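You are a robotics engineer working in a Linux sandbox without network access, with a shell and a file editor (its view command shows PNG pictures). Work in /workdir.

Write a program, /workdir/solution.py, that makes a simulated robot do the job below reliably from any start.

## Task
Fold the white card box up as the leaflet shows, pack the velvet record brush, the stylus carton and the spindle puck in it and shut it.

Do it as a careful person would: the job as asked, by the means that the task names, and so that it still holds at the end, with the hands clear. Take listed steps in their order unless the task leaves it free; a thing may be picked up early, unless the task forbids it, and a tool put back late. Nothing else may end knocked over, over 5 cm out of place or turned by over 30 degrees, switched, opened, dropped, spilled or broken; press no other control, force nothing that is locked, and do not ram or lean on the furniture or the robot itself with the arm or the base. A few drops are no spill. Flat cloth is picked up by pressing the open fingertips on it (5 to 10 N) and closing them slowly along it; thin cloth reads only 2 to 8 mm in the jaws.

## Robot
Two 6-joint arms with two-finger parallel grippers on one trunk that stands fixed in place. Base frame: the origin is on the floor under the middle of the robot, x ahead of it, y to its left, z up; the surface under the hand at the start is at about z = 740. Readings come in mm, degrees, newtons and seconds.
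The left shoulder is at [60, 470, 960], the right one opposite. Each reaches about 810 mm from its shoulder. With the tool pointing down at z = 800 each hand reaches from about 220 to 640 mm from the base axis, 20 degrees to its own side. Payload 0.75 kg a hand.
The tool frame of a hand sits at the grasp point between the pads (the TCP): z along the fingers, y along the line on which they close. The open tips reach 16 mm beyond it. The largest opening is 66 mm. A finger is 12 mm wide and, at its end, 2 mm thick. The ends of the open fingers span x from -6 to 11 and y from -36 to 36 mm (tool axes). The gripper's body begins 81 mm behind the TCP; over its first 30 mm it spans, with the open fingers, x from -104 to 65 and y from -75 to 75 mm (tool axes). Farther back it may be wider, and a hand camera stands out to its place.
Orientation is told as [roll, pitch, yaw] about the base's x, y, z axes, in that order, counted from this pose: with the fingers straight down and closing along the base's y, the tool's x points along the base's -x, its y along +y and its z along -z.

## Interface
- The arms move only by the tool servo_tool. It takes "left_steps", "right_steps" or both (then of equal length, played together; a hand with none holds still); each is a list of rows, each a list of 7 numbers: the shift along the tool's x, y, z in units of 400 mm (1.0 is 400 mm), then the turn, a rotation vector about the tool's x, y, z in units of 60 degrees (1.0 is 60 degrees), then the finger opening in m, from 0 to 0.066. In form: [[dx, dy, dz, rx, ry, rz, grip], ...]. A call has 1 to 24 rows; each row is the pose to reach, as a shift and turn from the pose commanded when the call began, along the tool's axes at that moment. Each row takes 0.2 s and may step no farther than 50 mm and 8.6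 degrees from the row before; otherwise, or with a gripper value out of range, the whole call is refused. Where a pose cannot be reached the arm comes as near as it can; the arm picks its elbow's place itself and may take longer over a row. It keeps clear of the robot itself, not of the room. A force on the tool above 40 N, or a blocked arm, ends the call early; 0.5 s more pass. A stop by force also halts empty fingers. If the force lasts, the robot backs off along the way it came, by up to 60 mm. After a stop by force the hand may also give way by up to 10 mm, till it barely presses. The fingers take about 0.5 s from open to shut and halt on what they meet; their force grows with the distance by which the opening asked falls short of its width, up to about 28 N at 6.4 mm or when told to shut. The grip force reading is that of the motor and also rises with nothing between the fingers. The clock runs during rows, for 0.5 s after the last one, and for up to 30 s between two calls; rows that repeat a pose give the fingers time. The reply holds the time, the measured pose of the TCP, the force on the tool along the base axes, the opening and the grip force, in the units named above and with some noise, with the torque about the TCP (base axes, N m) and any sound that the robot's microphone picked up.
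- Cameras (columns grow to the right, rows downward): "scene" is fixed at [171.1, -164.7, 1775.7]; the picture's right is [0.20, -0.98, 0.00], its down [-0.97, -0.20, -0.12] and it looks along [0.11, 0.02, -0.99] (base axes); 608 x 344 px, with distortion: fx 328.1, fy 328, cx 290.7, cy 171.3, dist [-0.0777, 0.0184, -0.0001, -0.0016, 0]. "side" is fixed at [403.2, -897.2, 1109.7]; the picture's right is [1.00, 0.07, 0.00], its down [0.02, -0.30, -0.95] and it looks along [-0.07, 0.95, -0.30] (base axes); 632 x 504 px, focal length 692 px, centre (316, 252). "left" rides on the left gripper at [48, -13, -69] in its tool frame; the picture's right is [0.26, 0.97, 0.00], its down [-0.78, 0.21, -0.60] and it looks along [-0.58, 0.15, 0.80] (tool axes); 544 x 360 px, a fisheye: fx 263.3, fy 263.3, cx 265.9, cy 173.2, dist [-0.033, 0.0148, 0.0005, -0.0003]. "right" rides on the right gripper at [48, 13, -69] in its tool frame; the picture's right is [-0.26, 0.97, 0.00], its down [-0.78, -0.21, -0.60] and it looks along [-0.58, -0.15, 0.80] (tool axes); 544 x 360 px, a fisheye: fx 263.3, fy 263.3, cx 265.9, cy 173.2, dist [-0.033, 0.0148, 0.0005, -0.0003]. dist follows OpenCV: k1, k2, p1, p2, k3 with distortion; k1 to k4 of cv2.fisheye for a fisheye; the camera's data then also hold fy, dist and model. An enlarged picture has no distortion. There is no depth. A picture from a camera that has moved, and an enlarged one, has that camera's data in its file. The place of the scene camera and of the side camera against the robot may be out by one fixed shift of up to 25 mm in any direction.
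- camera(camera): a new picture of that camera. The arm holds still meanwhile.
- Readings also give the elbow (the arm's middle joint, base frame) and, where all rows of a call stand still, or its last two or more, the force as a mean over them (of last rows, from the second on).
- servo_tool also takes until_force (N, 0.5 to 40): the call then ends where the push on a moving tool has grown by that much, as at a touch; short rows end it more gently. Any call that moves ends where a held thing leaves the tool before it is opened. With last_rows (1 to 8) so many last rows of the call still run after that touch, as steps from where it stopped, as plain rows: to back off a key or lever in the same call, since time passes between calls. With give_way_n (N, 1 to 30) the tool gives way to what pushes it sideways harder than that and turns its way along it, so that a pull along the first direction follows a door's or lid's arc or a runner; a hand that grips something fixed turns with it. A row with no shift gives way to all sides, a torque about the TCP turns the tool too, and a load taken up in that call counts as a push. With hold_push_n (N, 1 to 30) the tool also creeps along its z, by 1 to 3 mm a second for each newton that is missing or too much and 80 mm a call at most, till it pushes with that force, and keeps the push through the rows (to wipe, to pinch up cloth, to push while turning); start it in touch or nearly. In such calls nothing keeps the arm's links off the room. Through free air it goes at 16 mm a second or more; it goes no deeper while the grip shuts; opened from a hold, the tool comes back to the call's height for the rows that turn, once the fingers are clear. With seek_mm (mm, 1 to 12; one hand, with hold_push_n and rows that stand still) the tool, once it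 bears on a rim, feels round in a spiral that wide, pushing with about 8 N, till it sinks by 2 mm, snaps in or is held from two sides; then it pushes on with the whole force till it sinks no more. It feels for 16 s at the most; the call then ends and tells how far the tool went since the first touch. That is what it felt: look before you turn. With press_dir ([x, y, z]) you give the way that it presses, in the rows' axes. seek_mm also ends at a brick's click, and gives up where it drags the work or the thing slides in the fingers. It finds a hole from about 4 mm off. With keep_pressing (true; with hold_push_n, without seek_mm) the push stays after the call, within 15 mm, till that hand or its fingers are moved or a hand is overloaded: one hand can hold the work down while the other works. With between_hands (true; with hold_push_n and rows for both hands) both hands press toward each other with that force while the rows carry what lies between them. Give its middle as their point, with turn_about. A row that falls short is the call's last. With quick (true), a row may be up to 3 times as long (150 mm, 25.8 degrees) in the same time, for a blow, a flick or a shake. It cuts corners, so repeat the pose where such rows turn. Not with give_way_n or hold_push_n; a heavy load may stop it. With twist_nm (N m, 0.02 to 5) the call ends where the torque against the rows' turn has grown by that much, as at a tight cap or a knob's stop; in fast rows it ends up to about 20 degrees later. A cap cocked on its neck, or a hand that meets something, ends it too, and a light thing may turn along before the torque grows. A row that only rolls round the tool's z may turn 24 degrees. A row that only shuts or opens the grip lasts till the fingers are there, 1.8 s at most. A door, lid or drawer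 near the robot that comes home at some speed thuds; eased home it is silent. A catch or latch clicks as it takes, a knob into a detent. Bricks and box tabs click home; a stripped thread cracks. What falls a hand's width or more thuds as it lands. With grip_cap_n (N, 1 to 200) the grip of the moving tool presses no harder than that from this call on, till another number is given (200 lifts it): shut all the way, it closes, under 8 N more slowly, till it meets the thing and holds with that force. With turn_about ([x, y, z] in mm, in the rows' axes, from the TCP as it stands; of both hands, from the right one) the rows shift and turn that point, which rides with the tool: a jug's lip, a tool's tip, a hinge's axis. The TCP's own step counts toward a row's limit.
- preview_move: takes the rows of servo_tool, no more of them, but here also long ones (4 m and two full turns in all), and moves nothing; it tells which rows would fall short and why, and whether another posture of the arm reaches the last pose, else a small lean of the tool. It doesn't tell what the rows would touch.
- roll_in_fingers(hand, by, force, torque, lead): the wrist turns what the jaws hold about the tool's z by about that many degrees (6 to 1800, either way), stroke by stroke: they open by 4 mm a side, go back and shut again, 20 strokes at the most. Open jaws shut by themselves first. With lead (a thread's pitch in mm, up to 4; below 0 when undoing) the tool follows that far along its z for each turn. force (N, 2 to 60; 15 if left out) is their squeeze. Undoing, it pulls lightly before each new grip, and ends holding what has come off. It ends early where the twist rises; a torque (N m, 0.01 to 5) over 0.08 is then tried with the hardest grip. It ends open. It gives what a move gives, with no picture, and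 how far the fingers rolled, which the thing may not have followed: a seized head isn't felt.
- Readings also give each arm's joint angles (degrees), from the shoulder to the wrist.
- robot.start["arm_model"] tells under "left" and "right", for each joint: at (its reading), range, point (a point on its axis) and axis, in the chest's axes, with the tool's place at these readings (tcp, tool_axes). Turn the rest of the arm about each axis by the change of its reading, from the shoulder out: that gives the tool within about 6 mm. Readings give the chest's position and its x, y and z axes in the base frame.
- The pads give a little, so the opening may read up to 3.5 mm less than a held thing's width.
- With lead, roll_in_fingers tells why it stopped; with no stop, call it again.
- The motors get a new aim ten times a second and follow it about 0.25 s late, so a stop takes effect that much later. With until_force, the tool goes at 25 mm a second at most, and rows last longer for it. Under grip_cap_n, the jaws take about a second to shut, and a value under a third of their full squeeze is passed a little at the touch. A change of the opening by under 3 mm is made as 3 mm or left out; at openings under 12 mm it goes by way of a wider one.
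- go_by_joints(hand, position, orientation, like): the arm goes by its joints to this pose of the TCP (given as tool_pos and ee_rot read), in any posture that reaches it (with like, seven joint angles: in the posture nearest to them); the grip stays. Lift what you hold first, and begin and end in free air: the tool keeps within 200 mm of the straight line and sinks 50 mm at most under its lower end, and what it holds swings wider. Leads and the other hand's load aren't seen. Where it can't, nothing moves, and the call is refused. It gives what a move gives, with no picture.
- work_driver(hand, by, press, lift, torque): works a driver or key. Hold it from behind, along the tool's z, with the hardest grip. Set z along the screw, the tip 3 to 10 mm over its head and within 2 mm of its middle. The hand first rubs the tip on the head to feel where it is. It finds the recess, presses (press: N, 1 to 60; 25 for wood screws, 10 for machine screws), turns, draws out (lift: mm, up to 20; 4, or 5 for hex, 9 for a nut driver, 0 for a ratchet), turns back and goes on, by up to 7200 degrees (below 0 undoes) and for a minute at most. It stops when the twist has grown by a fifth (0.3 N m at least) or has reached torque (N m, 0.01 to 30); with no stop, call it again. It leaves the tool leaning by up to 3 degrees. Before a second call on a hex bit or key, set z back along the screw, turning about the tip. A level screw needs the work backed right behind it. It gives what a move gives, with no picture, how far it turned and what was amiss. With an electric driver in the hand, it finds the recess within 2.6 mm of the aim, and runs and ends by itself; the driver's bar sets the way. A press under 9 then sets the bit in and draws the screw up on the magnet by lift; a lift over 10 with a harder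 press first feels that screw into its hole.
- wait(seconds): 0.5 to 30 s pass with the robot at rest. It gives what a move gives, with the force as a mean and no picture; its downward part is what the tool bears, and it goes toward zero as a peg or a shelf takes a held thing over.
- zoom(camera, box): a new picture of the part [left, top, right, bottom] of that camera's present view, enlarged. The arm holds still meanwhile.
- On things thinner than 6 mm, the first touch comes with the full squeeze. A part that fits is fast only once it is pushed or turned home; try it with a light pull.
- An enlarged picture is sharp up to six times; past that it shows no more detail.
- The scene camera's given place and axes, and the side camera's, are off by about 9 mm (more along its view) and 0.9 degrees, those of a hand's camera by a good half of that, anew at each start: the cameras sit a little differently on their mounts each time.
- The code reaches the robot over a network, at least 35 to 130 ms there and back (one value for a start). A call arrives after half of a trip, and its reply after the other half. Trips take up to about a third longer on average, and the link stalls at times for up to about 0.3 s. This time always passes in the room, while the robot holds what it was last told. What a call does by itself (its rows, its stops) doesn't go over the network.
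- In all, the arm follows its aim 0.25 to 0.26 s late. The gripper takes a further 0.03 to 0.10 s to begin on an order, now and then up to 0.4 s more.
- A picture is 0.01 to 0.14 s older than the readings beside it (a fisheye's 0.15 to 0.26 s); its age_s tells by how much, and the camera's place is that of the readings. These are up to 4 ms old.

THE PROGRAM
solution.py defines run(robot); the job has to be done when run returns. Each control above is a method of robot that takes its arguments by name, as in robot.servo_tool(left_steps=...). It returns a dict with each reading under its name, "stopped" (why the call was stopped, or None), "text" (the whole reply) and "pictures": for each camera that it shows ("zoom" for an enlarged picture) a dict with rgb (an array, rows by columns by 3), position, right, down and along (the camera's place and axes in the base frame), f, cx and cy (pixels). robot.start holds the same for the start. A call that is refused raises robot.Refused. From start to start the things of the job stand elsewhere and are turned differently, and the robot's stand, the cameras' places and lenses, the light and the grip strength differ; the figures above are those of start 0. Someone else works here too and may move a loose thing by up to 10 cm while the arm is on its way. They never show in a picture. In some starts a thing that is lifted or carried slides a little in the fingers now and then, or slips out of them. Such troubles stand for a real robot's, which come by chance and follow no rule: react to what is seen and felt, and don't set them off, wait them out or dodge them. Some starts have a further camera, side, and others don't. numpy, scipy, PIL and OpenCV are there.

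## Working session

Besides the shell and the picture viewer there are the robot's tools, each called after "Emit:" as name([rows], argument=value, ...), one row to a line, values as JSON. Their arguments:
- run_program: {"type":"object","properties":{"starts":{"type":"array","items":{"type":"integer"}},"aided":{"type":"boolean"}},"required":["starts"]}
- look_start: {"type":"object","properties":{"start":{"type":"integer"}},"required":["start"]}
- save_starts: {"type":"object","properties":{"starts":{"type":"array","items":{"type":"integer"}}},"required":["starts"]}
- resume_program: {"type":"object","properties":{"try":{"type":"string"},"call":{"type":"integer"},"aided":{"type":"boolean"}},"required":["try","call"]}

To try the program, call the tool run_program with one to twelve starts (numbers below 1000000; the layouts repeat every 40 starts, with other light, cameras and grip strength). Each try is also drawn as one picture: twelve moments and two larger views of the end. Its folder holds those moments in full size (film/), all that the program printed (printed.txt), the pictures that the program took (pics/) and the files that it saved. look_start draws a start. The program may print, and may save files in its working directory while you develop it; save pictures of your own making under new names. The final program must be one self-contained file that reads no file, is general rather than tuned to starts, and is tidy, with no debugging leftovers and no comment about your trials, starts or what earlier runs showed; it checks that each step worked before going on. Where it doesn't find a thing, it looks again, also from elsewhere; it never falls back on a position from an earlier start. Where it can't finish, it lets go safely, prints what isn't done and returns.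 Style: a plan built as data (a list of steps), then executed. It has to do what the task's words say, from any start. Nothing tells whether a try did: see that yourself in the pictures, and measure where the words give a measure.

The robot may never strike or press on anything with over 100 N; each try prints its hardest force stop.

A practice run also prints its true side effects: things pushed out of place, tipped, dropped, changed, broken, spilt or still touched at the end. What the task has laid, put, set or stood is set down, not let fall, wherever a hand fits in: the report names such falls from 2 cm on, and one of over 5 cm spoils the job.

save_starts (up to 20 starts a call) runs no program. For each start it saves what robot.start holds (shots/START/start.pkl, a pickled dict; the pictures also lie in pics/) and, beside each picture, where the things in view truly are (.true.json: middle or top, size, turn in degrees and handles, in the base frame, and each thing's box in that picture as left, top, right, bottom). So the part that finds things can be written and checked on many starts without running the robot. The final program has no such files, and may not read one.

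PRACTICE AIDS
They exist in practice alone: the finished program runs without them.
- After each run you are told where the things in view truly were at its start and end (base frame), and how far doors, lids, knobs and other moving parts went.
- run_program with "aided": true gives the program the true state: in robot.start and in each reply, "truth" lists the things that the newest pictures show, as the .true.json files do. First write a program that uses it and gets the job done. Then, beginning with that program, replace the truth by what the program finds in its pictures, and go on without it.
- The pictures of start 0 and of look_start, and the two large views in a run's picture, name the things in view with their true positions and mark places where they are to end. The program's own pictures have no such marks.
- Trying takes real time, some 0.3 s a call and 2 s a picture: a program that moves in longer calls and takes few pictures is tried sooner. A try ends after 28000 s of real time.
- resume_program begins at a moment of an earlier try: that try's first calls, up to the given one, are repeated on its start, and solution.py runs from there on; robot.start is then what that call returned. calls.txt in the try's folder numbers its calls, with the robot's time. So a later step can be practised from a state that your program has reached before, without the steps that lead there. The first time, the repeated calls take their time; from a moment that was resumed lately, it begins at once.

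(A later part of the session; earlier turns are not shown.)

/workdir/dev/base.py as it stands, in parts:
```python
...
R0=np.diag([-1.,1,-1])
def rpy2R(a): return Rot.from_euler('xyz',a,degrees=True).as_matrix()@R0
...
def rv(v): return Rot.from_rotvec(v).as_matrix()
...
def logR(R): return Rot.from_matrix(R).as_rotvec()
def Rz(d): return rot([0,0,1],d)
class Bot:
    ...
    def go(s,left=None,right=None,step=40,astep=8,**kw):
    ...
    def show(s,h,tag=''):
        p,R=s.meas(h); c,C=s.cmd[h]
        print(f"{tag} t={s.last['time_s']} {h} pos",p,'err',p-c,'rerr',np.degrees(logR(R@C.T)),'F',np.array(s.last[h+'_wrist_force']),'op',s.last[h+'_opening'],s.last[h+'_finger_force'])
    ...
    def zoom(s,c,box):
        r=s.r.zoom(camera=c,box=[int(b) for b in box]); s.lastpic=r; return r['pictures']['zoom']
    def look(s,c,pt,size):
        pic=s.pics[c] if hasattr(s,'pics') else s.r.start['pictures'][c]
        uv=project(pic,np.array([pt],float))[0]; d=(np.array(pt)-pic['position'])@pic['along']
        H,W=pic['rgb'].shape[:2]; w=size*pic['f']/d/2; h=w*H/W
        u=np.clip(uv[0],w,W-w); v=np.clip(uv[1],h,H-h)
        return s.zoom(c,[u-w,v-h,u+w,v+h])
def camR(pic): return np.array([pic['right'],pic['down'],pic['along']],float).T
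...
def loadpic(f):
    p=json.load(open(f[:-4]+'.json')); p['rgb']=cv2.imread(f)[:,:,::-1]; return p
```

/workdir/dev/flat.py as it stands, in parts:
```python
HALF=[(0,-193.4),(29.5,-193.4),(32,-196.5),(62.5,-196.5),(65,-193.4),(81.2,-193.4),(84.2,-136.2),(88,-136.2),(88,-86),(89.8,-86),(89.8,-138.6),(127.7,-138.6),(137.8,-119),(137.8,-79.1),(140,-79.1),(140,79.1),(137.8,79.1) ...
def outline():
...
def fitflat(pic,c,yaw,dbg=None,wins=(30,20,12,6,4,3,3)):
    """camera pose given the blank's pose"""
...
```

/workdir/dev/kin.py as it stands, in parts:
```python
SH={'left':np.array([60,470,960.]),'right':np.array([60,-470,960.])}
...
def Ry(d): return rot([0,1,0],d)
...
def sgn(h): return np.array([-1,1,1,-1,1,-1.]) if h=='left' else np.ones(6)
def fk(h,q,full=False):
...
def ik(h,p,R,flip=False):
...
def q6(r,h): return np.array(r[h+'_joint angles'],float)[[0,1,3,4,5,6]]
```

View /workdir/pics/a.png

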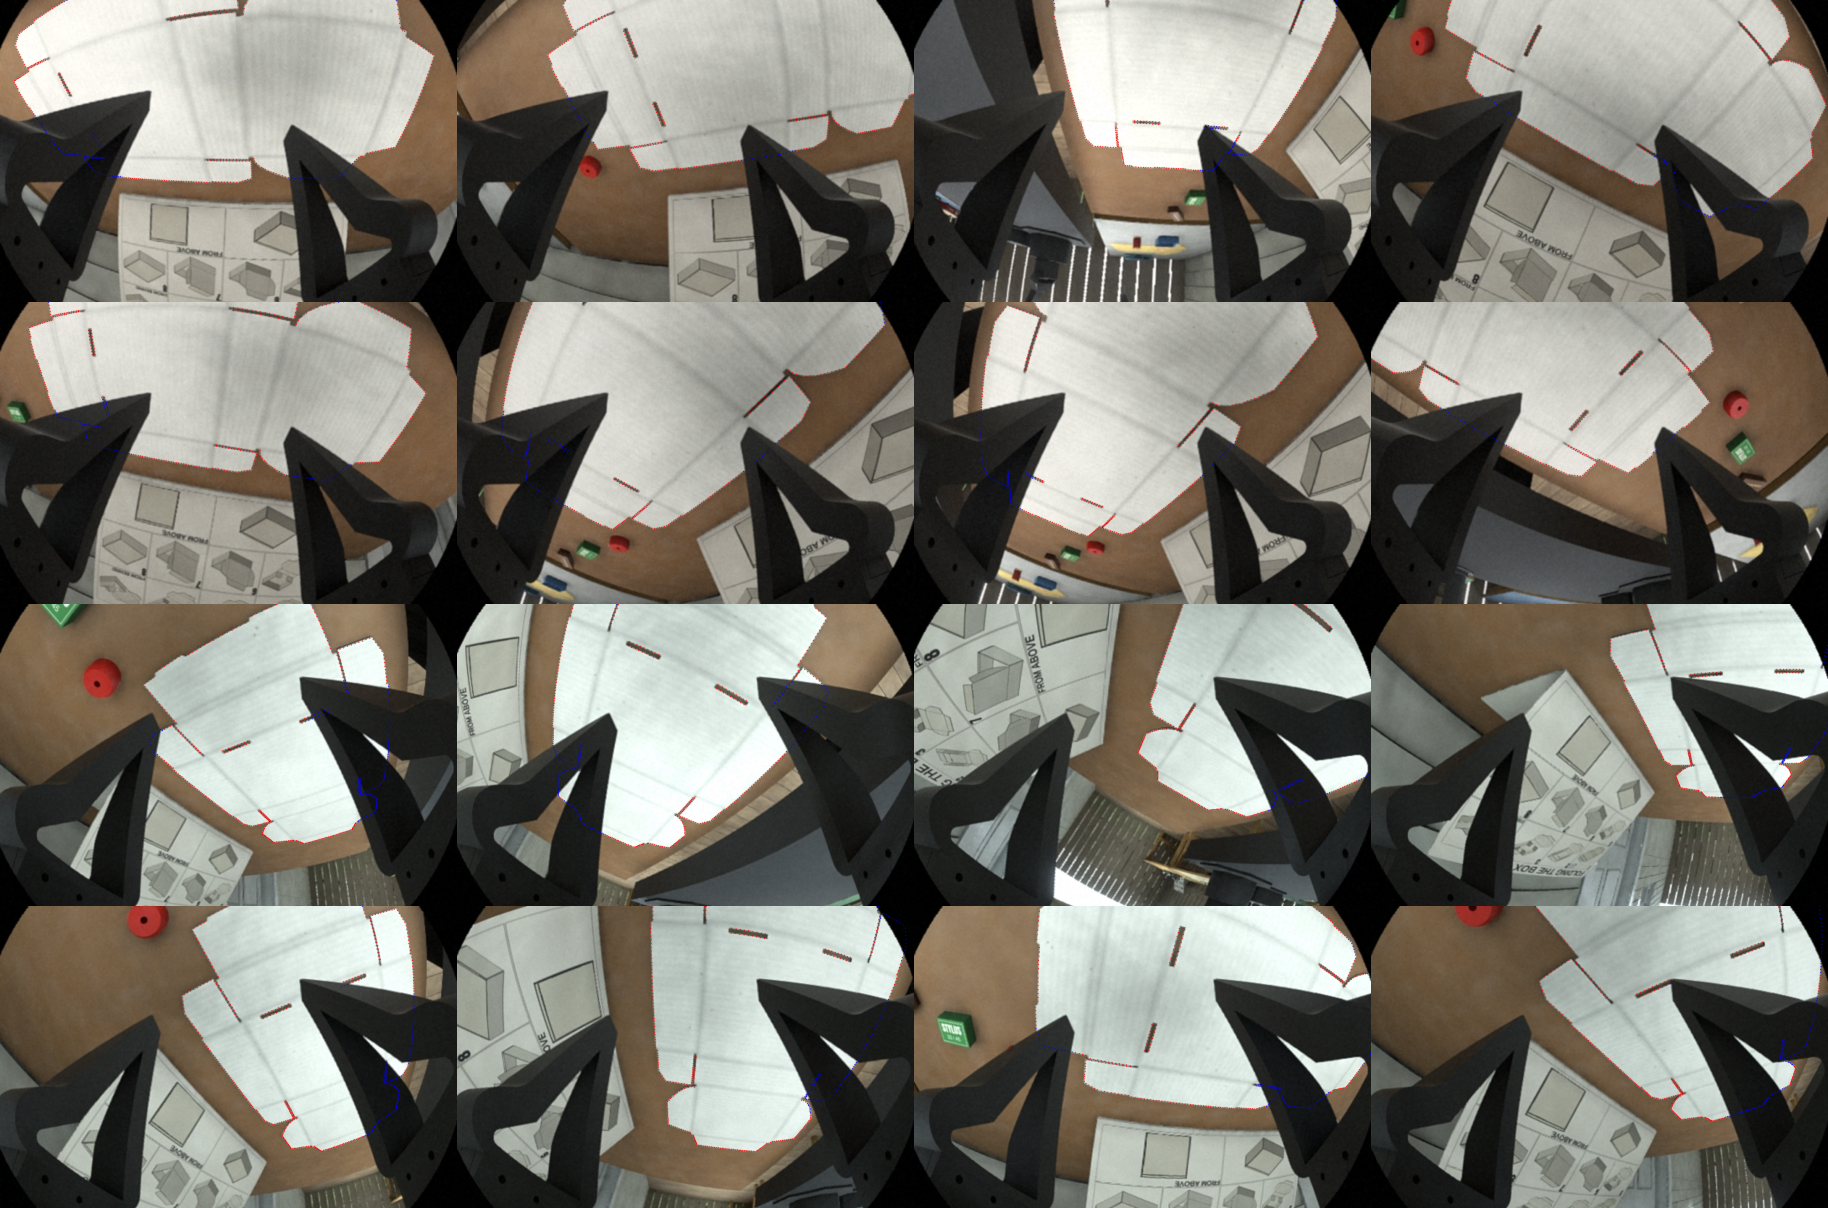

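```bash
cd /workdir; cat > dev/an3.py <<'E'
for f in('base','kin','flat'): exec(open(f'dev/{f}.py').read())
from scipy.optimize import least_squares
np.set_printoptions(precision=2)
T,data=pickle.load(open('runs/005_start8/data.pkl','rb'))
c=T['white card box']['centre']; d=np.array(T['white card box lid']['centre'])-T['white card box inner wall']['centre']; yaw=np.degrees(np.arctan2(-d[0],d[1]))
from collections import defaultdict
res=defaultdict(list)
def grav(h,q):
    p,R,pts,ax=fk(h,q,True); el,w=pts[2],pts[3]
    ms=[((SH[h]+el)/2,.8,2),((el+w)/2,.7,3),(w+R[:,2]*80,.9,6)]
    return np.array([sum(np.cross(x-pts[j],[0,0,-9.81*m])@ax[j] for x,m,n in ms if j<n) for j in range(6)])/1000*sgn(h)
for h in('left','right'):
    O=[]
    for D in data:
        if D['h']!=h: continue
        pic=D['pic']; p,R,info=fitflat(pic,c,yaw)
        for i,r in zip(*info['res']): res[i].append(r)
        Rt=rpy2R(D['r'][h+'_ee_rot']); pt=D['r'][h+'_tool_pos']
        O.append((ik(h,pt,Rt),Rt.T@(pic['position']-pt),Rt.T@camR(pic),p,R,info['sd'],q6(D['r'],h)))
    print(np.mean([o[1] for o in O],0),np.std([o[1] for o in O],0))
    cp=np.mean([o[1] for o in O],0); cR=Rot.from_matrix([o[2] for o in O]).mean().as_matrix()
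    for mode in (0,1,2):
      def f(x,pr=False):
        out=[]
        for q,_,_,p,R,sd,_ in O:
            g=grav(h,q)
            P,Q=fk(h,q+x[:6]+(x[12:18]*g if mode>0 else 0)); 
            e=np.r_[P+Q@(cp+x[6:9])-p-(np.r_[x[18:20],0] if mode>1 else 0),logR(Q@rv(np.radians(x[9:12]))@cR@R.T)*200]; out.append(e)
        if pr: return np.array(out)
        return np.r_[np.ravel(out),x[:6]/4,x[6:9]/6,x[9:12]/.8,x[12:18]/3,x[18:]/2]
      s=least_squares(f,np.zeros(20)); print(h,mode,s.x,'\n   rms',f(s.x,1).std(0))
    print(f(s.x,1)); print(np.mean([o[5] for o in O],0))
P,N,I=outline()
for i in sorted(res):
    if abs(np.median(res[i]))>.35: print(i,P[I==i].mean(0)[:2],N[I==i][0][:2],len(res[i]),round(-np.median(res[i]),2))
E
python3 dev/an3.py
```

```text
[ 47.72 -12.63 -69.31] [0.18 0.18 0.15]
left 0 [-1.11 -0.3   0.04  2.84  0.3  -2.88  1.98  1.87 -2.32  0.11  0.68  0.08  0.    0.    0.    0.    0.    0.    0.    0.  ] 
   rms [0.47 0.41 0.54 0.38 0.22 0.33]
left 1 [-1.11 -0.74  0.51  2.84  0.39 -2.88  1.98  1.88 -1.59  0.1   0.7   0.08 -0.    0.05 -0.15 -0.57  0.26  0.    0.    0.  ] 
   rms [0.43 0.37 0.48 0.37 0.26 0.33]
left 2 [-0.98 -0.64  0.54  2.82  0.39 -2.73  1.97  1.79 -1.8   0.1   0.69  0.08 -0.    0.05 -0.18 -0.58  0.21  0.   -0.57 -0.9 ] 
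   rms [0.42 0.38 0.47 0.33 0.23 0.33]
[[ 0.07 -0.2   0.05  0.15  0.01  0.49]
 [ 0.32 -0.22  0.07 -0.1   0.36 -0.16]
 [ 0.68  0.61  0.07 -0.5  -0.   -0.16]
 [ 0.01  0.03  0.19 -0.16  0.1   0.11]
 [ 0.04 -0.2  -0.17  0.27  0.03  0.17]
 [-0.29  0.36 -0.17 -0.19 -0.04 -0.1 ]
 [-0.46 -0.26  0.16 -0.1  -0.13  0.17]
 [-0.04  0.44 -0.15 -0.47 -0.22  0.26]
 [ 0.26 -0.16  0.25 -0.23  0.32  0.02]
 [ 0.27 -0.65  1.26  0.4  -0.27  0.29]
 [ 0.47 -0.42  0.26  0.42 -0.21 -0.42]
 [-0.61 -0.28 -0.76  0.57 -0.08 -0.43]
 [ 0.05  0.03 -0.7   0.36 -0.13 -0.29]
 [-0.9   0.69 -0.42 -0.21 -0.59  0.74]]
[0.19 0.15 0.11 0.14 0.22 0.1 ]
[ 47.52  13.52 -69.08] [0.58 0.29 0.15]
right 0 [ 0.68 -0.72  1.15 -0.36 -2.83  0.07 -5.09 -3.7  -1.78 -0.28  0.16  0.04  0.    0.    0.    0.    0.    0.    0.    0.  ] 
   rms [0.35 0.98 0.37 0.3  0.42 0.21]
right 1 [ 0.68 -0.78  0.81 -0.34 -2.83  0.06 -5.12 -3.83 -1.56 -0.27  0.18  0.04  0.    0.    0.12  0.5  -0.09  0.    0.    0.  ] 
   rms [0.36 0.95 0.35 0.33 0.42 0.2 ]
right 2 [ 0.35 -0.45  0.54 -0.34 -2.58 -0.25 -5.35 -4.37 -1.51 -0.31  0.11  0.03  0.    0.    0.03  0.21 -0.1   0.    3.88 -0.16] 
   rms [0.29 0.52 0.3  0.18 0.35 0.18]
[[-0.22 -0.81  0.16  0.18 -0.29 -0.11]
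 [ 0.16 -0.39 -0.12  0.33 -0.29  0.1 ]
 [-0.09  0.04  0.08 -0.16 -0.07 -0.18]
 [ 0.02 -0.38 -0.29  0.23 -0.3   0.27]
 [-0.09  0.22 -0.28  0.17  0.37 -0.43]
 [ 0.02  0.14  0.21 -0.03  0.17  0.15]
 [ 0.32  0.56  0.81 -0.34  0.74 -0.  ]
 [ 0.66  0.94  0.11  0.01  0.41 -0.01]
 [-0.58  0.37 -0.27 -0.12 -0.4   0.19]
 [ 0.05  0.13  0.23  0.12  0.38 -0.07]
 [ 0.02 -0.86 -0.35  0.2  -0.15  0.06]
 [-0.06 -0.51 -0.09 -0.04 -0.39  0.21]
 [ 0.3  -0.14 -0.25 -0.12 -0.14  0.15]
 [ 0.47  0.67  0.13 -0.18  0.36  0.02]]
[0.17 0.09 0.12 0.11 0.18 0.09]
8 [  88.  -111.1] [ 1. -0.] 204 -0.42
10 [  89.8 -112.3] [-1. -0.] 223 -0.65
22 [ 87.   108.25] [ 1. -0.] 276 -0.42
28 [113.5  166.25] [ 0.85 -0.53] 72 0.4
43 [-113.5   166.25] [-0.85 -0.53] 68 0.4
49 [-87.   108.25] [-1. -0.] 216 -0.38
61 [ -89.8 -112.3] [ 1. -0.] 186 -0.64
```

```bash
cd /workdir
cat > dev/bot.py <<'E'
HS=('left','right')
def grav(h,q):
    p,R,pts,ax=fk(h,q,True); el,w=pts[2],pts[3]
    ms=[((SH[h]+el)/2,.8,2),((el+w)/2,.7,3),(w+R[:,2]*80,.9,6)]
    return np.array([sum(np.cross(x-pts[j],[0,0,-9.81*m])@ax[j] for x,m,n in ms if j<n) for j in range(6)])/1000*sgn(h)
def jac(h,q):
    p,R,pts,ax=fk(h,q,True)
    return np.array([np.r_[np.cross(a,p-o)/1000,a]*s for o,a,s in zip(pts,ax,sgn(h))]).T
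E
cat > dev/e3.py <<'E'
def run(robot):
    b=Bot(robot); rng=np.random.default_rng(2); data=[]
    b.go(left=[([300,420,1000],None)],right=[([300,-420,1000],None)])
    Z=[]
    for g in (66,30,0):
        b.go(left=[(None,None,g)]*4,right=[(None,None,g)]*4)
    def goq(Q):
        W={}
        for h in HS:
            q0=ik(h,*b.cmd[h]); n=int(np.ceil(max(abs(Q[h]-q0).max()/4,1)))
            W[h]=[(*fk(h,q0+(Q[h]-q0)*i/n),20) for i in range(1,n+1)]
        b.go(**W); data.append(({h:Q[h].copy() for h in HS},{k:v for k,v in b.last.items() if k not in('pictures','text')}))
    for r,tilt,z in((380,0,880),(550,10,880),(680,40,880)):
        Q={h:ik(h,SH[h]*[1,1,0]+Rz(-s*32)@[r*.85,-s*r*.52,z],Rz(-s*63)@Ry(-tilt)@R0) for h,s in(('left',1),('right',-1))}
        Q={h:ik(h,SH[h]*[1,1,0]+Rz(-s*25)@[r,0,z+60],Rz(-s*25)@Ry(-tilt)@R0) for h,s in(('left',1),('right',-1))}
        goq(Q)
        for d in (2,2,-1,-1,-1,-1,-2,.5,.5,.5,.5,.5,.5,3,-4,0,4,0):
            Q={h:Q[h]+d*np.array([.5,-.6,.7,1,1,1]) for h in HS}; goq(Q)
    pickle.dump(data,open('data.pkl','wb'))
E
cat dev/base.py dev/kin.py dev/bot.py dev/e3.py > solution.py
```

```text
(no output)
```

Emit:
run_program(starts=[8])

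```text
start 8: the program ran to its end; ended at 58 s after 61 calls; force stops 0; side effects: none; picture: runs/006_start8/film.png
truly, at the start (base frame, mm): white card box middle [343.0, 69.0, 741.0], turned 3.0 degrees; velvet record brush middle [423.0, -366.0, 750.0], turned -64.0 degrees; white card box inside top [342.0, 71.0, 743.0], turned 3.0 degrees; stylus carton middle [437.0, -241.0, 749.0], turned 93.0 degrees; spindle puck middle [465.0, -150.0, 748.0], turned 19.0 degrees; white card box back wall middle [336.0, 177.0, 741.0], turned to -0.0 degrees (shut 90.0, open 0.0); white card box left side middle [230.0, 62.0, 741.0], turned to -0.0 degrees (shut 90.0, open 0.0); white card box right side middle [456.0, 76.0, 741.0], turned to -0.0 degrees (shut 90.0, open 0.0); white card box front wall middle [349.0, -39.0, 741.0], turned to -0.0 degrees (shut 90.0, open 0.0); white card box left back ear middle [223.0, 170.0, 741.0], turned to 0.0 degrees (shut 90.0, open 0.0); white card box right back ear middle [449.0, 183.0, 741.0], turned to 0.0 degrees (shut 90.0, open 0.0); white card box wall top middle [351.0, -69.0, 741.0], turned to -0.0 degrees (shut 90.0, open 0.0); white card box left front ear middle [236.0, -45.0, 741.0], turned to -0.0 degrees (shut 90.0, open 0.0); white card box right front ear middle [462.0, -32.0, 741.0], turned to -0.0 degrees (shut 90.0, open 0.0); white card box inner wall middle [352.0, -98.0, 741.0], turned to -0.0 degrees (shut 90.0, open 0.0); white card box lid middle [330.0, 280.0, 741.0], turned to 0.0 degrees (shut 90.0, open 0.0)
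truly, at the end (base frame, mm): white card box middle [343.0, 69.0, 741.0], turned 3.0 degrees; velvet record brush middle [423.0, -366.0, 750.0], turned -64.0 degrees; white card box inside top [342.0, 71.0, 743.0], turned 3.0 degrees; stylus carton middle [437.0, -241.0, 749.0], turned 93.0 degrees; spindle puck middle [465.0, -150.0, 748.0], turned 19.0 degrees; box leaflet middle [691.0, 178.0, 873.0], turned -93.0 degrees; white card box right back ear middle [449.0, 183.0, 741.0], turned to 0.0 degrees (shut 90.0, open 0.0); white card box right side middle [456.0, 76.0, 741.0], turned to -0.0 degrees (shut 90.0, open 0.0); white card box right front ear middle [462.0, -32.0, 741.0], turned to -0.0 degrees (shut 90.0, open 0.0); white card box right lid wing middle [432.0, 289.0, 741.0], turned to 0.0 degrees (shut 90.0, open 0.0); white card box inner wall middle [352.0, -98.0, 741.0], turned to -0.0 degrees (shut 90.0, open 0.0); white card box wall top middle [351.0, -69.0, 741.0], turned to -0.0 degrees (shut 90.0, open 0.0); white card box back wall middle [336.0, 177.0, 741.0], turned to -0.0 degrees (shut 90.0, open 0.0); white card box front wall middle [349.0, -39.0, 741.0], turned to -0.0 degrees (shut 90.0, open 0.0); white card box lid middle [330.0, 280.0, 741.0], turned to 0.0 degrees (shut 90.0, open 0.0); white card box lid flap middle [324.0, 378.0, 741.0], turned to 0.0 degrees (shut 90.0, open 0.0)
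truly, parts that move: white card box back wall turns from 90 (shut) to 0 (open) degrees: -0 at the start, -0 to -0 on the way, -0 at the end; white card box left side turns from 90 (shut) to 0 (open) degrees: -0 at the start, -0 to -0 on the way, -0 at the end; white card box right side turns from 90 (shut) to 0 (open) degrees: -0 at the start, -0 to -0 on the way, -0 at the end; white card box front wall turns from 90 (shut) to 0 (open) degrees: -0 at the start, -0 to -0 on the way, -0 at the end; white card box left back ear turns from 90 (shut) to 0 (open) degrees: 0 at the start, 0 to 0 on the way, 0 at the end; white card box right back ear turns from 90 (shut) to 0 (open) degrees: 0 at the start, 0 to 0 on the way, 0 at the end; white card box wall top turns from 90 (shut) to 0 (open) degrees: -0 at the start, -0 to -0 on the way, -0 at the end; white card box left front ear turns from 90 (shut) to 0 (open) degrees: -0 at the start, -0 to -0 on the way, -0 at the end
```

```bash
cd /workdir; cat > dev/an4.py <<'E'
for f in('base','kin','bot'): exec(open(f'dev/{f}.py').read())
np.set_printoptions(precision=2)
data=pickle.load(open('runs/006_start8/data.pkl','rb'))
for h in HS:
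    A=[];B=[];G=[];prev=None
    for i,(Q,r) in enumerate(data):
        q=ik(h,r[h+'_tool_pos'],rpy2R(r[h+'_ee_rot'])); q=q6(r,h); lag=q-Q[h]; tau=jac(h,q).T@np.r_[r[h+'_wrist_force'],r[h+'_torque']]
        if h=='right' and (i<19 or i>=38): print(i,(Q[h]-prev)[5].round(1) if i else 0,lag,tau,grav(h,q)[1:5])
        prev=Q[h]; A.append(lag);B.append(tau);G.append(grav(h,q))
    A,B,G=map(np.array,(A,B,G)); n=38 if h=='left' else 57
    for j in range(6):
        X=np.c_[A[:n,j],G[:n,j],np.ones(n)]; k=np.linalg.lstsq(X,B[:n,j],rcond=None)[0]; print(h,j,k,(X@k-B[:n,j]).std().round(2))
E
python3 dev/an4.py
```

```text
left 0 [1.07 0.   0.15] 0.27
left 1 [-0.48  0.13 -0.53] 0.65
left 2 [  6.94   2.86 -11.44] 1.35
left 3 [ 0.52 -1.3  -0.37] 0.13
left 4 [ 4.93  0.67 -0.07] 1.31
left 5 [0.1  0.   0.02] 0.03
0 0 [-0.2  -0.7   0.55 -0.2   0.14  0.3 ] [-0.12  0.9   3.03 -0.04  1.57  0.02] [ 5.33  3.43  0.   -0.  ]
1 2.0 [-0.1   0.7  -0.45 -0.4  -0.06  0.1 ] [-0.28 -0.56 -2.76 -0.22 -1.79 -0.04] [ 5.31  3.39 -0.02 -0.03]
2 2.0 [-0.2   1.1  -0.35 -0.4  -0.26 -0.1 ] [-0.03  0.2  -2.75  0.02 -2.12 -0.03] [ 5.18  3.34 -0.04 -0.06]
3 -1.0 [ 0.4   0.4   0.35 -0.3   0.34  0.4 ] [ 0.31  1.3   2.09  0.16  0.88 -0.02] [ 5.18  3.35 -0.03 -0.05]
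4 -1.0 [ 0.4  -0.2   0.45 -0.2   0.34  0.6 ] [0.34 0.76 2.2  0.22 1.24 0.01] [ 5.22  3.38 -0.02 -0.03]
5 -1.0 [ 0.3  -0.6   0.35 -0.1   0.54  0.3 ] [-0.16  1.14  3.36 -0.06  1.87  0.03] [ 5.27  3.41 -0.01 -0.02]
6 -1.0 [ 0.2  -0.6   0.45 -0.1   0.34  0.3 ] [-0.07  0.66  2.89  0.06  1.8   0.06] [ 5.34  3.43  0.   -0.  ]
7 -2.0 [ 0.4  -0.5   0.45  0.    0.34  0.5 ] [0.27 0.75 3.05 0.27 1.86 0.04] [5.5  3.46 0.02 0.02]
8 0.5 [ 0.05 -0.2   0.1  -0.3  -0.06  0.  ] [ 0.38  0.41  2.26  0.1   1.18 -0.07] [5.5  3.45 0.02 0.02]
9 0.5 [ 0.2   0.1  -0.25 -0.5  -0.26  0.2 ] [ 0.02 -0.57 -1.58 -0.14 -0.98 -0.08] [5.49 3.45 0.02 0.02]
10 0.5 [ 0.05  0.4  -0.5  -0.4   0.04  0.1 ] [-0.56 -0.81 -2.17 -0.42 -1.24 -0.05] [5.48 3.44 0.01 0.01]
11 0.5 [-0.1   0.6  -0.25 -0.2  -0.36 -0.1 ] [-0.18 -0.27 -2.59 -0.2  -1.79 -0.05] [ 5.45  3.42  0.   -0.  ]
12 0.5 [-0.05  0.9  -0.6  -0.4   0.14  0.1 ] [-0.06  0.19 -1.94 -0.12 -1.59 -0.03] [ 5.44  3.41 -0.   -0.01]
13 0.5 [ 0.1   1.2  -0.35 -0.6  -0.26  0.3 ] [-0.2  -0.24 -3.33 -0.16 -2.24 -0.02] [ 5.42  3.38 -0.   -0.02]
14 3.0 [-0.1   1.3  -0.45 -0.4  -0.36 -0.3 ] [ 0.15  0.21 -2.9   0.13 -2.27  0.02] [ 5.2   3.34 -0.04 -0.06]
15 -4.0 [ 0.3  -0.5   0.35  0.    0.44  0.3 ] [0.19 0.78 2.89 0.2  1.75 0.05] [ 5.35  3.43 -0.   -0.  ]
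16 0.0 [ 0.2  -0.4   0.25 -0.1   0.34  0.2 ] [0.06 0.89 3.28 0.12 1.94 0.03] [ 5.36  3.43  0.   -0.  ]
17 4.0 [-0.2   1.3  -0.35 -0.4  -0.36 -0.2 ] [-0.3   0.01 -3.09 -0.19 -2.3  -0.07] [ 5.2   3.33 -0.04 -0.06]
18 0.0 [-0.1   1.1  -0.25 -0.2  -0.26 -0.1 ] [-0.38  0.23 -2.56 -0.2  -2.03 -0.02] [ 5.18  3.34 -0.04 -0.06]
38 -4.0 [ 0.3  -0.13 -0.05 -0.6   0.98  0.6 ] [-0.27  1.26  3.86  0.02  2.92  0.05] [9.07 4.1  0.01 0.45]
39 2.0 [-0.1   1.07 -1.05 -0.5   0.38 -0.1 ] [-0.4  -1.72 -2.93 -0.14 -1.98 -0.05] [ 9.05  4.08 -0.01  0.43]
40 2.0 [-0.1   2.17 -0.95 -0.4   0.08 -0.4 ] [-0.05 -0.39 -3.45 -0.04 -2.89 -0.06] [ 9.    4.03 -0.03  0.4 ]
41 -1.0 [ 0.3   1.67 -0.25 -0.5   0.88  0.6 ] [-0.18  2.28  2.05  0.02  1.05  0.06] [ 9.01  4.03 -0.02  0.4 ]
42 -1.0 [ 0.2   1.07 -0.45 -0.1   1.28  0.3 ] [0.58 2.47 3.56 0.15 2.26 0.03] [ 9.03  4.06 -0.02  0.41]
43 -1.0 [ 0.1   0.47 -0.15 -0.    0.78 -0.1 ] [-0.2   1.35  3.12  0.01  2.29  0.02] [ 9.06  4.08 -0.01  0.43]
44 -1.0 [ 0.3   0.07 -0.45 -0.1   0.98  0.5 ] [ 0.01 -0.57  0.91  0.07  1.09  0.05] [9.09 4.1  0.   0.45]
45 -2.0 [ 0.2   0.17 -0.65 -0.2   1.38  0.5 ] [-0.47  0.64  3.36  0.05  2.77  0.08] [9.18 4.12 0.02 0.47]
46 0.5 [-0.05  0.47 -1.   -0.5   0.88  0.1 ] [-0.71 -0.36  0.72 -0.21  0.65 -0.07] [9.18 4.12 0.02 0.47]
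47 0.5 [-0.1   0.77 -0.75 -0.2   0.48 -0.3 ] [-0.16 -1.73 -2.76 -0.1  -1.71 -0.05] [9.17 4.11 0.01 0.46]
48 0.5 [-0.25  1.07 -0.9   0.2   0.48 -0.7 ] [-0.08 -1.47 -2.68 -0.11 -1.79 -0.08] [9.16 4.1  0.   0.45]
49 0.5 [ 0.    1.27 -0.55 -0.3   0.08  0.1 ] [-0.25 -0.84 -2.77 -0.04 -2.04  0.01] [9.15 4.09 0.   0.45]
50 0.5 [-0.05  1.57 -0.9  -0.4   0.38 -0.2 ] [ 0.26 -0.29 -1.2  -0.03 -1.01 -0.03] [ 9.14  4.08 -0.    0.44]
51 0.5 [ 0.    1.87 -0.85 -0.6   0.28  0.3 ] [-0.22 -0.7  -3.41 -0.1  -2.73 -0.05] [ 9.13  4.07 -0.    0.43]
52 3.0 [ 0.    2.37 -0.85 -0.3   0.18 -0.2 ] [-0.74 -0.17 -3.8  -0.2  -3.28 -0.07] [ 9.01  4.03 -0.03  0.39]
53 -4.0 [ 0.2   0.07 -0.15 -0.1   1.08  0.5 ] [-0.12  1.37  3.69  0.09  2.76  0.09] [9.08 4.1  0.   0.44]
54 0.0 [ 0.2   0.07 -0.25 -0.1   0.98  0.5 ] [-0.54  1.14  3.46 -0.03  2.65  0.04] [9.09 4.1  0.   0.45]
55 4.0 [-0.1   2.37 -0.75 -0.4   0.58 -0.2 ] [-0.36  1.67 -0.09 -0.15 -0.78 -0.05] [ 9.    4.02 -0.03  0.39]
56 0.0 [ 0.    2.27 -0.75 -0.3   0.88 -0.1 ] [ 0.44  2.38  1.1  -0.04 -0.01 -0.08] [ 9.    4.02 -0.03  0.39]
right 0 [ 0.66  0.   -0.12] 0.28
right 1 [-0.33  0.05  0.17] 1.06
right 2 [  6.45   6.08 -20.71] 1.68
right 3 [ 0.29 -0.19  0.05] 0.13
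right 4 [ 5.22 -6.04 -0.92] 1.19
right 5 [ 0.11  0.   -0.02] 0.03
```

```bash
cd /workdir; cat > dev/an4.py <<'E'
for f in('base','kin','bot'): exec(open(f'dev/{f}.py').read())
np.set_printoptions(precision=2)
data=pickle.load(open('runs/006_start8/data.pkl','rb'))
for h in HS:
    L=[]
    for i,(Q,r) in enumerate(data):
        q=ik(h,r[h+'_tool_pos'],rpy2R(r[h+'_ee_rot'])); L.append(q-Q[h])
        if h=='right' and (19<=i<38): print(i,L[-1],r[h+'_wrist_force'])
    L=np.array(L)
    for k in (0,19,38):
        up=L[k+np.array([2,14,17,18])].mean(0); dn=L[k+np.array([6,7,15,16])].mean(0)
        print(h,k,'sag',(up+dn)/2,'w',abs(up-dn)/2,grav(h,data[k][0][h]))
E
python3 dev/an4.py
```

```text
left 0 sag [-0.18  0.07  0.27  0.58 -0.19 -0.35] w [0.15 0.88 0.32 0.26 0.42 0.15] [-0.    5.4   3.43 -0.    0.   -0.  ]
left 19 sag [-0.15  0.49  0.24  0.66  0.   -0.12] w [0.13 1.2  0.45 0.29 0.19 0.14] [-0.    8.04  3.77  0.    0.12  0.  ]
left 38 sag [ 0.    0.86 -0.18  0.71  0.27 -0.14] w [0.21 1.29 0.37 0.19 0.32 0.31] [-0.    9.09  4.1  -0.    0.45 -0.  ]
19 [ 0.24 -0.09 -0.08 -0.18  0.57  0.49] [-13.1, -6.0, -2.2]
20 [-0.08  1.2  -1.13 -0.46  0.26  0.  ] [8.6, 4.6, 1.3]
21 [-0.09  1.88 -0.28 -0.35 -0.29 -0.05] [12.3, 5.9, -1.3]
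22 [ 0.16  1.37  0.19 -0.04  0.24  0.24] [0.9, 0.6, -2.7]
23 [ 0.24  0.7   0.29 -0.16  0.22  0.34] [-4.2, -0.9, -2.1]
24 [0.12 0.07 0.35 0.22 0.45 0.28] [-9.6, -5.0, -2.4]
25 [ 0.17 -0.32  0.26  0.13  0.46  0.42] [-13.0, -5.7, -1.8]
26 [ 0.08 -0.25  0.09  0.24  0.68 -0.  ] [-13.6, -6.3, -1.7]
27 [-0.15  0.   -0.13 -0.26 -0.08  0.01] [-1.8, -1.1, 0.9]
28 [-0.02  0.22 -0.34 -0.35 -0.02 -0.17] [3.0, 1.5, 1.9]
29 [-0.1   0.52 -0.39 -0.28 -0.29 -0.09] [7.4, 2.5, 1.6]
30 [-0.13  0.83 -0.24 -0.31 -0.29  0.07] [9.6, 4.4, 0.9]
31 [ 0.03  1.14 -0.46 -0.58 -0.12 -0.01] [10.9, 4.7, 1.7]
32 [ 0.03  1.41 -0.61 -0.67  0.08  0.22] [11.1, 5.7, 0.1]
33 [-0.13  2.06 -0.91 -0.45 -0.01 -0.25] [13.9, 5.7, 0.2]
34 [ 0.24 -0.01 -0.32 -0.07  0.93  0.46] [-12.1, -5.3, -1.0]
35 [ 0.2   0.02 -0.41 -0.07  0.88  0.42] [-13.2, -5.4, -2.1]
36 [ 0.01  2.17 -0.82 -0.65  0.08  0.04] [14.7, 7.5, -1.1]
37 [ 0.    2.07 -0.67 -0.54  0.14  0.01] [13.6, 7.2, -0.4]
right 0 sag [ 0.08  0.39  0.   -0.2  -0.03  0.18] w [0.21 0.85 0.38 0.16 0.3  0.25] [0.   5.4  3.43 0.   0.   0.  ]
right 19 sag [ 0.06  0.95 -0.38 -0.22  0.36  0.13] w [0.11 1.09 0.29 0.28 0.38 0.19] [0.   8.04 3.77 0.   0.12 0.  ]
right 38 sag [ 0.08  1.19 -0.51 -0.21  0.65  0.17] w [0.14 1.1  0.21 0.12 0.32 0.36] [ 0.    9.09  4.1  -0.    0.45 -0.  ]
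```

```bash
cd /workdir; cat > dev/e4.py <<'E'
def run(robot):
    b=Bot(robot)
    b.go(left=[([330,150,900],None)],right=[([400,-200,900],None)])
    b.go(left=[([300,100,830],None)])
    for g in (66,20):
        b.go(left=[(None,None,g)]*5); b.show('left')
        b.zoom('left',[150,70,380,190])
    b.go(left=[([330,150,900],None),([300,420,1000],None)])
    b.go(right=[([340,-60,830],rpy2R([0,0,0]),66)]); b.show('right')
    b.zoom('right',[150,70,380,190])
    b.look('side',[340,-60,830],150)
    b.go(right=[([340,-60,830],rpy2R([0,0,90]),66)]); b.show('right')
    b.look('side',[340,-60,830],150)
E
cat dev/base.py dev/kin.py dev/bot.py dev/e4.py > solution.py; cat shots/8/pics/000_side.json
```

```text
{"position": [17.3, 1085.7, 1365.6], "right": [-0.9483, -0.3173, 0.0], "down": [-0.1437, 0.4293, -0.8916], "along": [0.2829, -0.8456, -0.4527], "f": 692.4, "cx": 316.0, "cy": 252.0, "age_s": 0.034}
```

Emit:
run_program(starts=[8])

```text
start 8: the program ran to its end; ended at 14 s after 12 calls; force stops 0; side effects: none; picture: runs/007_start8/film.png
truly, at the start (base frame, mm): white card box middle [343.0, 69.0, 741.0], turned 3.0 degrees; velvet record brush middle [423.0, -366.0, 750.0], turned -64.0 degrees; white card box inside top [342.0, 71.0, 743.0], turned 3.0 degrees; stylus carton middle [437.0, -241.0, 749.0], turned 93.0 degrees; spindle puck middle [465.0, -150.0, 748.0], turned 19.0 degrees; white card box back wall middle [336.0, 177.0, 741.0], turned to -0.0 degrees (shut 90.0, open 0.0); white card box left side middle [230.0, 62.0, 741.0], turned to -0.0 degrees (shut 90.0, open 0.0); white card box right side middle [456.0, 76.0, 741.0], turned to -0.0 degrees (shut 90.0, open 0.0); white card box front wall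 middle [349.0, -39.0, 741.0], turned to -0.0 degrees (shut 90.0, open 0.0); white card box left back ear middle [223.0, 170.0, 741.0], turned to 0.0 degrees (shut 90.0, open 0.0); white card box right back ear middle [449.0, 183.0, 741.0], turned to 0.0 degrees (shut 90.0, open 0.0); white card box wall top middle [351.0, -69.0, 741.0], turned to -0.0 degrees (shut 90.0, open 0.0); white card box left front ear middle [236.0, -45.0, 741.0], turned to -0.0 degrees (shut 90.0, open 0.0); white card box right front ear middle [462.0, -32.0, 741.0], turned to -0.0 degrees (shut 90.0, open 0.0); white card box inner wall middle [352.0, -98.0, 741.0], turned to -0.0 degrees (shut 90.0, open 0.0); white card box lid middle [330.0, 280.0, 741.0], turned to 0.0 degrees (shut 90.0, open 0.0)
truly, at the end (base frame, mm): white card box middle [343.0, 69.0, 741.0], turned 3.0 degrees; velvet record brush middle [423.0, -366.0, 750.0], turned -64.0 degrees; white card box inside top [342.0, 71.0, 743.0], turned 3.0 degrees; stylus carton middle [437.0, -241.0, 749.0], turned 93.0 degrees; spindle puck middle [465.0, -150.0, 748.0], turned 19.0 degrees; white card box wall top middle [351.0, -69.0, 741.0], turned to -0.0 degrees (shut 90.0, open 0.0); white card box front wall middle [349.0, -39.0, 741.0], turned to -0.0 degrees (shut 90.0, open 0.0); white card box inner wall middle [352.0, -98.0, 741.0], turned to -0.0 degrees (shut 90.0, open 0.0); white card box left front ear middle [236.0, -45.0, 741.0], turned to -0.0 degrees (shut 90.0, open 0.0); white card box right front ear middle [462.0, -32.0, 741.0], turned to -0.0 degrees (shut 90.0, open 0.0); white card box left side middle [230.0, 62.0, 741.0], turned to -0.0 degrees (shut 90.0, open 0.0); white card box right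 side middle [456.0, 76.0, 741.0], turned to -0.0 degrees (shut 90.0, open 0.0); white card box back wall middle [336.0, 177.0, 741.0], turned to -0.0 degrees (shut 90.0, open 0.0); white card box lid flap middle [324.0, 378.0, 741.0], turned to 0.0 degrees (shut 90.0, open 0.0); white card box left back ear middle [223.0, 170.0, 741.0], turned to 0.0 degrees (shut 90.0, open 0.0); white card box right back ear middle [449.0, 183.0, 741.0], turned to 0.0 degrees (shut 90.0, open 0.0)
truly, parts that move: white card box back wall turns from 90 (shut) to 0 (open) degrees: -0 at the start, -0 to -0 on the way, -0 at the end; white card box left side turns from 90 (shut) to 0 (open) degrees: -0 at the start, -0 to -0 on the way, -0 at the end; white card box right side turns from 90 (shut) to 0 (open) degrees: -0 at the start, -0 to -0 on the way, -0 at the end; white card box front wall turns from 90 (shut) to 0 (open) degrees: -0 at the start, -0 to -0 on the way, -0 at the end; white card box left back ear turns from 90 (shut) to 0 (open) degrees: 0 at the start, 0 to 0 on the way, 0 at the end; white card box right back ear turns from 90 (shut) to 0 (open) degrees: 0 at the start, 0 to 0 on the way, 0 at the end; white card box wall top turns from 90 (shut) to 0 (open) degrees: -0 at the start, -0 to -0 on the way, -0 at the end; white card box left front ear turns from 90 (shut) to 0 (open) degrees: -0 at the start, -0 to -0 on the way, -0 at the end
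 t=4.5 left pos [301.5 100.9 834.4] err [1.5 0.9 4.4] rerr [-0.4 -0.2  0. ] F [-5.1  7.2  2.2] op 66.0 0.0
 t=6.3 left pos [301.7 100.3 834.6] err [1.7 0.3 4.6] rerr [-0.4 -0.4  0. ] F [-2.2  4.8  1.7] op 20.5 0.2
 t=10.7 right pos [340.8 -65.3 830.5] err [ 0.8 -5.3  0.5] rerr [-0.6 -0.2 -0. ] F [-5.9 -9.7  0.7] op 66.0 0.1
 t=13.8 right pos [341.9 -62.6 829.5] err [ 1.9 -2.6 -0.5] rerr [-0.5 -0.4 -0.7] F [-3.9 -5.2  1.5] op 66.0 0.0
```

```bash
cd /workdir; python3 - <<'E'
import cv2,numpy as np,glob
fs=sorted(glob.glob('runs/007_start8/pics/*zoom.png'));print(fs)
I=[cv2.imread(f) for f in fs]
I=[(255*(i/255.)**.6).astype(np.uint8) for i in I]
a=np.hstack(I[:3]); b=np.hstack(I[3:]); b=cv2.copyMakeBorder(b,0,0,0,a.shape[1]-b.shape[1],0)
cv2.imwrite('pics/a.png',np.vstack([a,b])); print([i.shape for i in I])
E
```

```text
['runs/007_start8/pics/004_zoom.png', 'runs/007_start8/pics/007_zoom.png', 'runs/007_start8/pics/010_zoom.png', 'runs/007_start8/pics/011_zoom.png', 'runs/007_start8/pics/014_zoom.png']
[(544, 544, 3), (544, 544, 3), (544, 544, 3), (504, 632, 3), (504, 632, 3)]
```

View /workdir/pics/a.png

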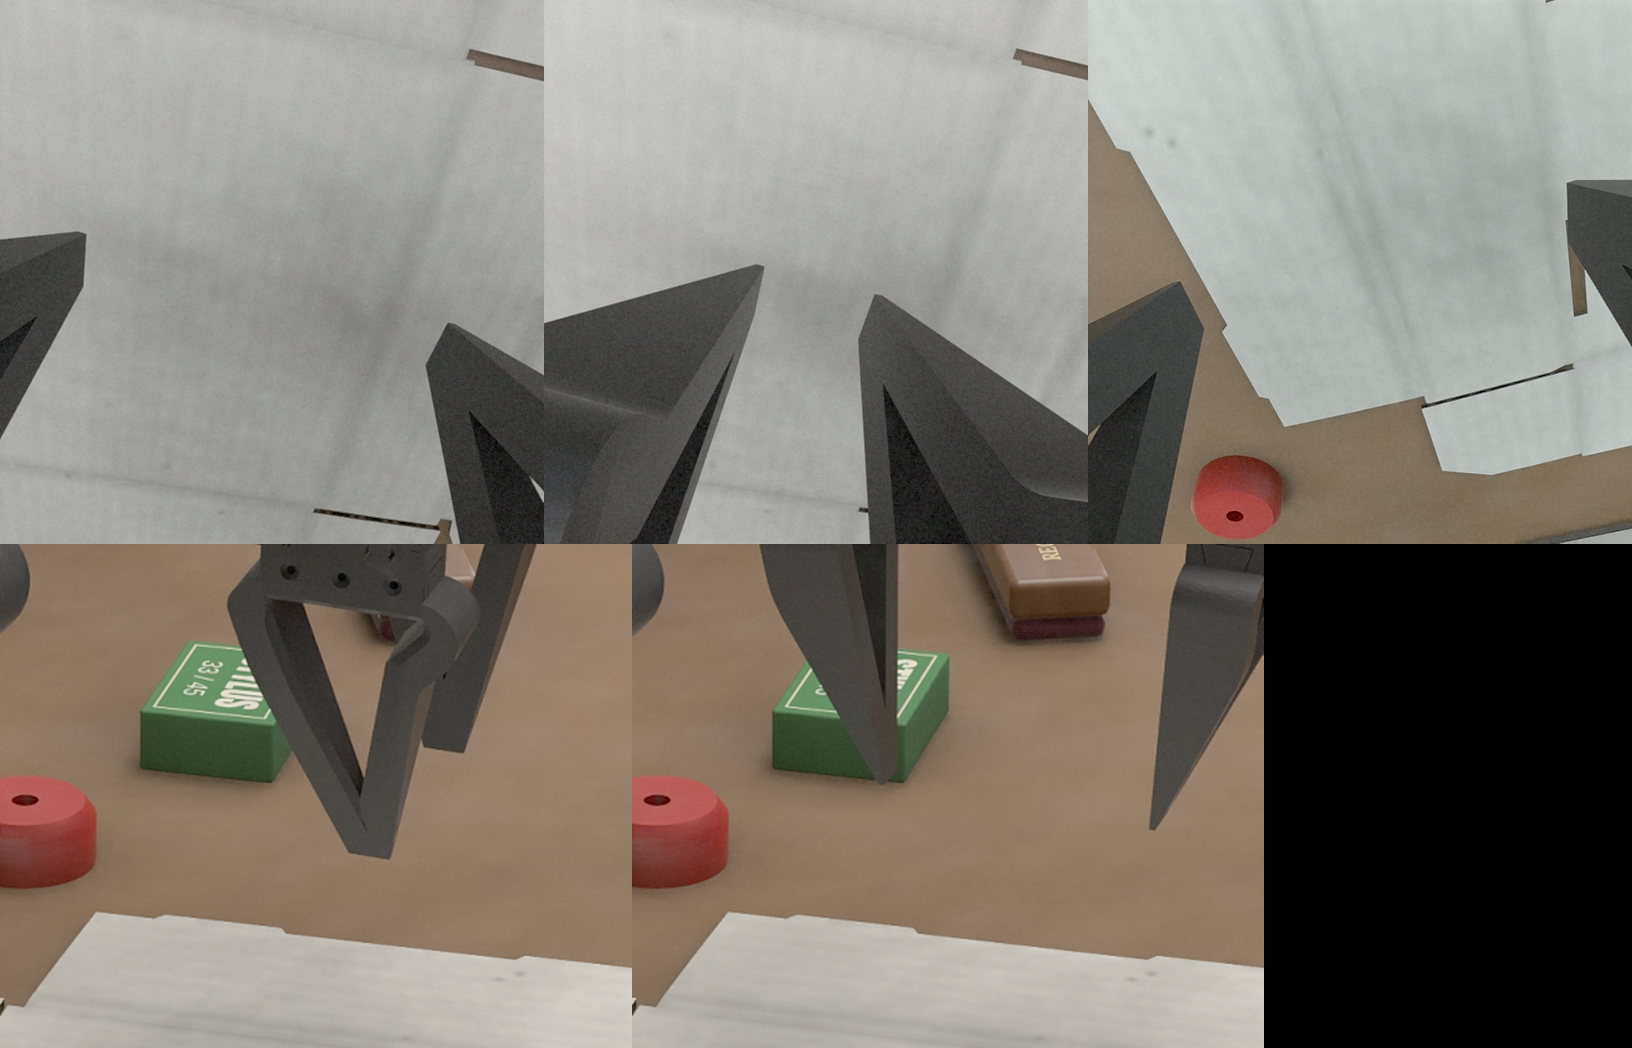

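```bash
cd /workdir; cat > dev/an5.py <<'E'
for f in('base','kin','bot'): exec(open(f'dev/{f}.py').read())
np.set_printoptions(precision=4)
T,data=pickle.load(open('runs/005_start8/data.pkl','rb'))
M={}
for h in HS:
    O=[]
    for s in range(20):
        d=pickle.load(open(f'shots/{s}/start.pkl','rb')); Rt=rpy2R(d[h+'_ee_rot']); p=d['pictures'][h]; O.append((Rt.T@(p['position']-d[h+'_tool_pos']),Rt.T@camR(p)))
    M[h]=(np.mean([o[0] for o in O],0),Rot.from_matrix([o[1] for o in O]).mean().as_matrix()); print(h,M[h], np.std([o[0] for o in O],0))
X={'left':[1.98,1.87,-2.32,0.11,0.68,0.08],'right':[-5.35,-4.37,-1.51,-0.31,0.11,0.03]}
np.set_printoptions(precision=2)
for h,f,pts in(('left','004',[(86,234),(83,287),(449,323),(426,365)]),('left','007',[(220,266),(333,295),(314,340)]),('right','010',[(91,282),(116,327),(479,183),(479,232)])):
    p=loadpic(f'runs/007_start8/pics/{f}_zoom.png'); x=np.array(X[h]); o=M[h][0]+x[:3]; C=rv(np.radians(x[3:]))@M[h][1]
    for u,v in pts:
        d=C@[(u-p['cx'])/p['f'],(v-p['cy'])/p['f'],1]; print(h,f,[o+d*(z-o[2])/d[2] for z in(14,16)])
print({k:v for k,v in p.items() if k!='rgb'}); print(open('runs/007_start8/printed.txt').read())
E
python3 dev/an5.py
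```

```text
left (array([ 47.806 , -12.7115, -69.2423]), array([[ 0.2563, -0.7756, -0.5768],
       [ 0.9666,  0.2056,  0.1531],
       [-0.0001, -0.5968,  0.8024]])) [0.2222 0.2386 0.1939]
right (array([ 47.5553,  12.8577, -68.7676]), array([[-0.2557, -0.7756, -0.5771],
       [ 0.9668, -0.2051, -0.1526],
       [-0.    , -0.5969,  0.8023]])) [1.0224 1.0093 0.2838]
left 004 [array([  9.64, -32.01,  14.  ]), array([  8.7 , -32.51,  16.  ])]
left 004 [array([ -0.26, -31.96,  14.  ]), array([ -1.43, -32.45,  16.  ])]
left 004 [array([ 9.3 , 32.84, 14.  ]), array([ 8.35, 33.86, 16.  ])]
left 004 [array([-0.38, 32.64, 14.  ]), array([-1.56, 33.65, 16.  ])]
left 007 [array([ 9.67, -9.69, 14.  ]), array([ 8.74, -9.66, 16.  ])]
left 007 [array([ 9.33, 10.61, 14.  ]), array([ 8.39, 11.12, 16.  ])]
left 007 [array([-0.44, 10.15, 14.  ]), array([-1.61, 10.64, 16.  ])]
right 010 [array([  9.24, -32.24,  14.  ]), array([  8.46, -33.21,  16.  ])]
right 010 [array([ -0.13, -31.92,  14.  ]), array([ -1.14, -32.88,  16.  ])]
right 010 [array([ 9.21, 32.61, 14.  ]), array([ 8.43, 33.18, 16.  ])]
right 010 [array([ 1.21, 32.3 , 14.  ]), array([ 0.24, 32.87, 16.  ])]
{'position': [291.6, -51.1, 899.2], 'right': [0.2562, 0.9666, -0.0088], 'down': [0.7742, -0.1999, 0.6004], 'along': [0.5787, -0.1607, -0.7996], 'f': 542.9, 'cx': 274.3, 'cy': 375.5, 'age_s': 0.191}
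 t=4.5 left pos [301.5 100.9 834.4] err [1.5 0.9 4.4] rerr [-0.4 -0.2  0. ] F [-5.1  7.2  2.2] op 66.0 0.0
 t=6.3 left pos [301.7 100.3 834.6] err [1.7 0.3 4.6] rerr [-0.4 -0.4  0. ] F [-2.2  4.8  1.7] op 20.5 0.2
 t=10.7 right pos [340.8 -65.3 830.5] err [ 0.8 -5.3  0.5] rerr [-0.6 -0.2 -0. ] F [-5.9 -9.7  0.7] op 66.0 0.1
 t=13.8 right pos [341.9 -62.6 829.5] err [ 1.9 -2.6 -0.5] rerr [-0.5 -0.4 -0.7] F [-3.9 -5.2  1.5] op 66.0 0.0
```

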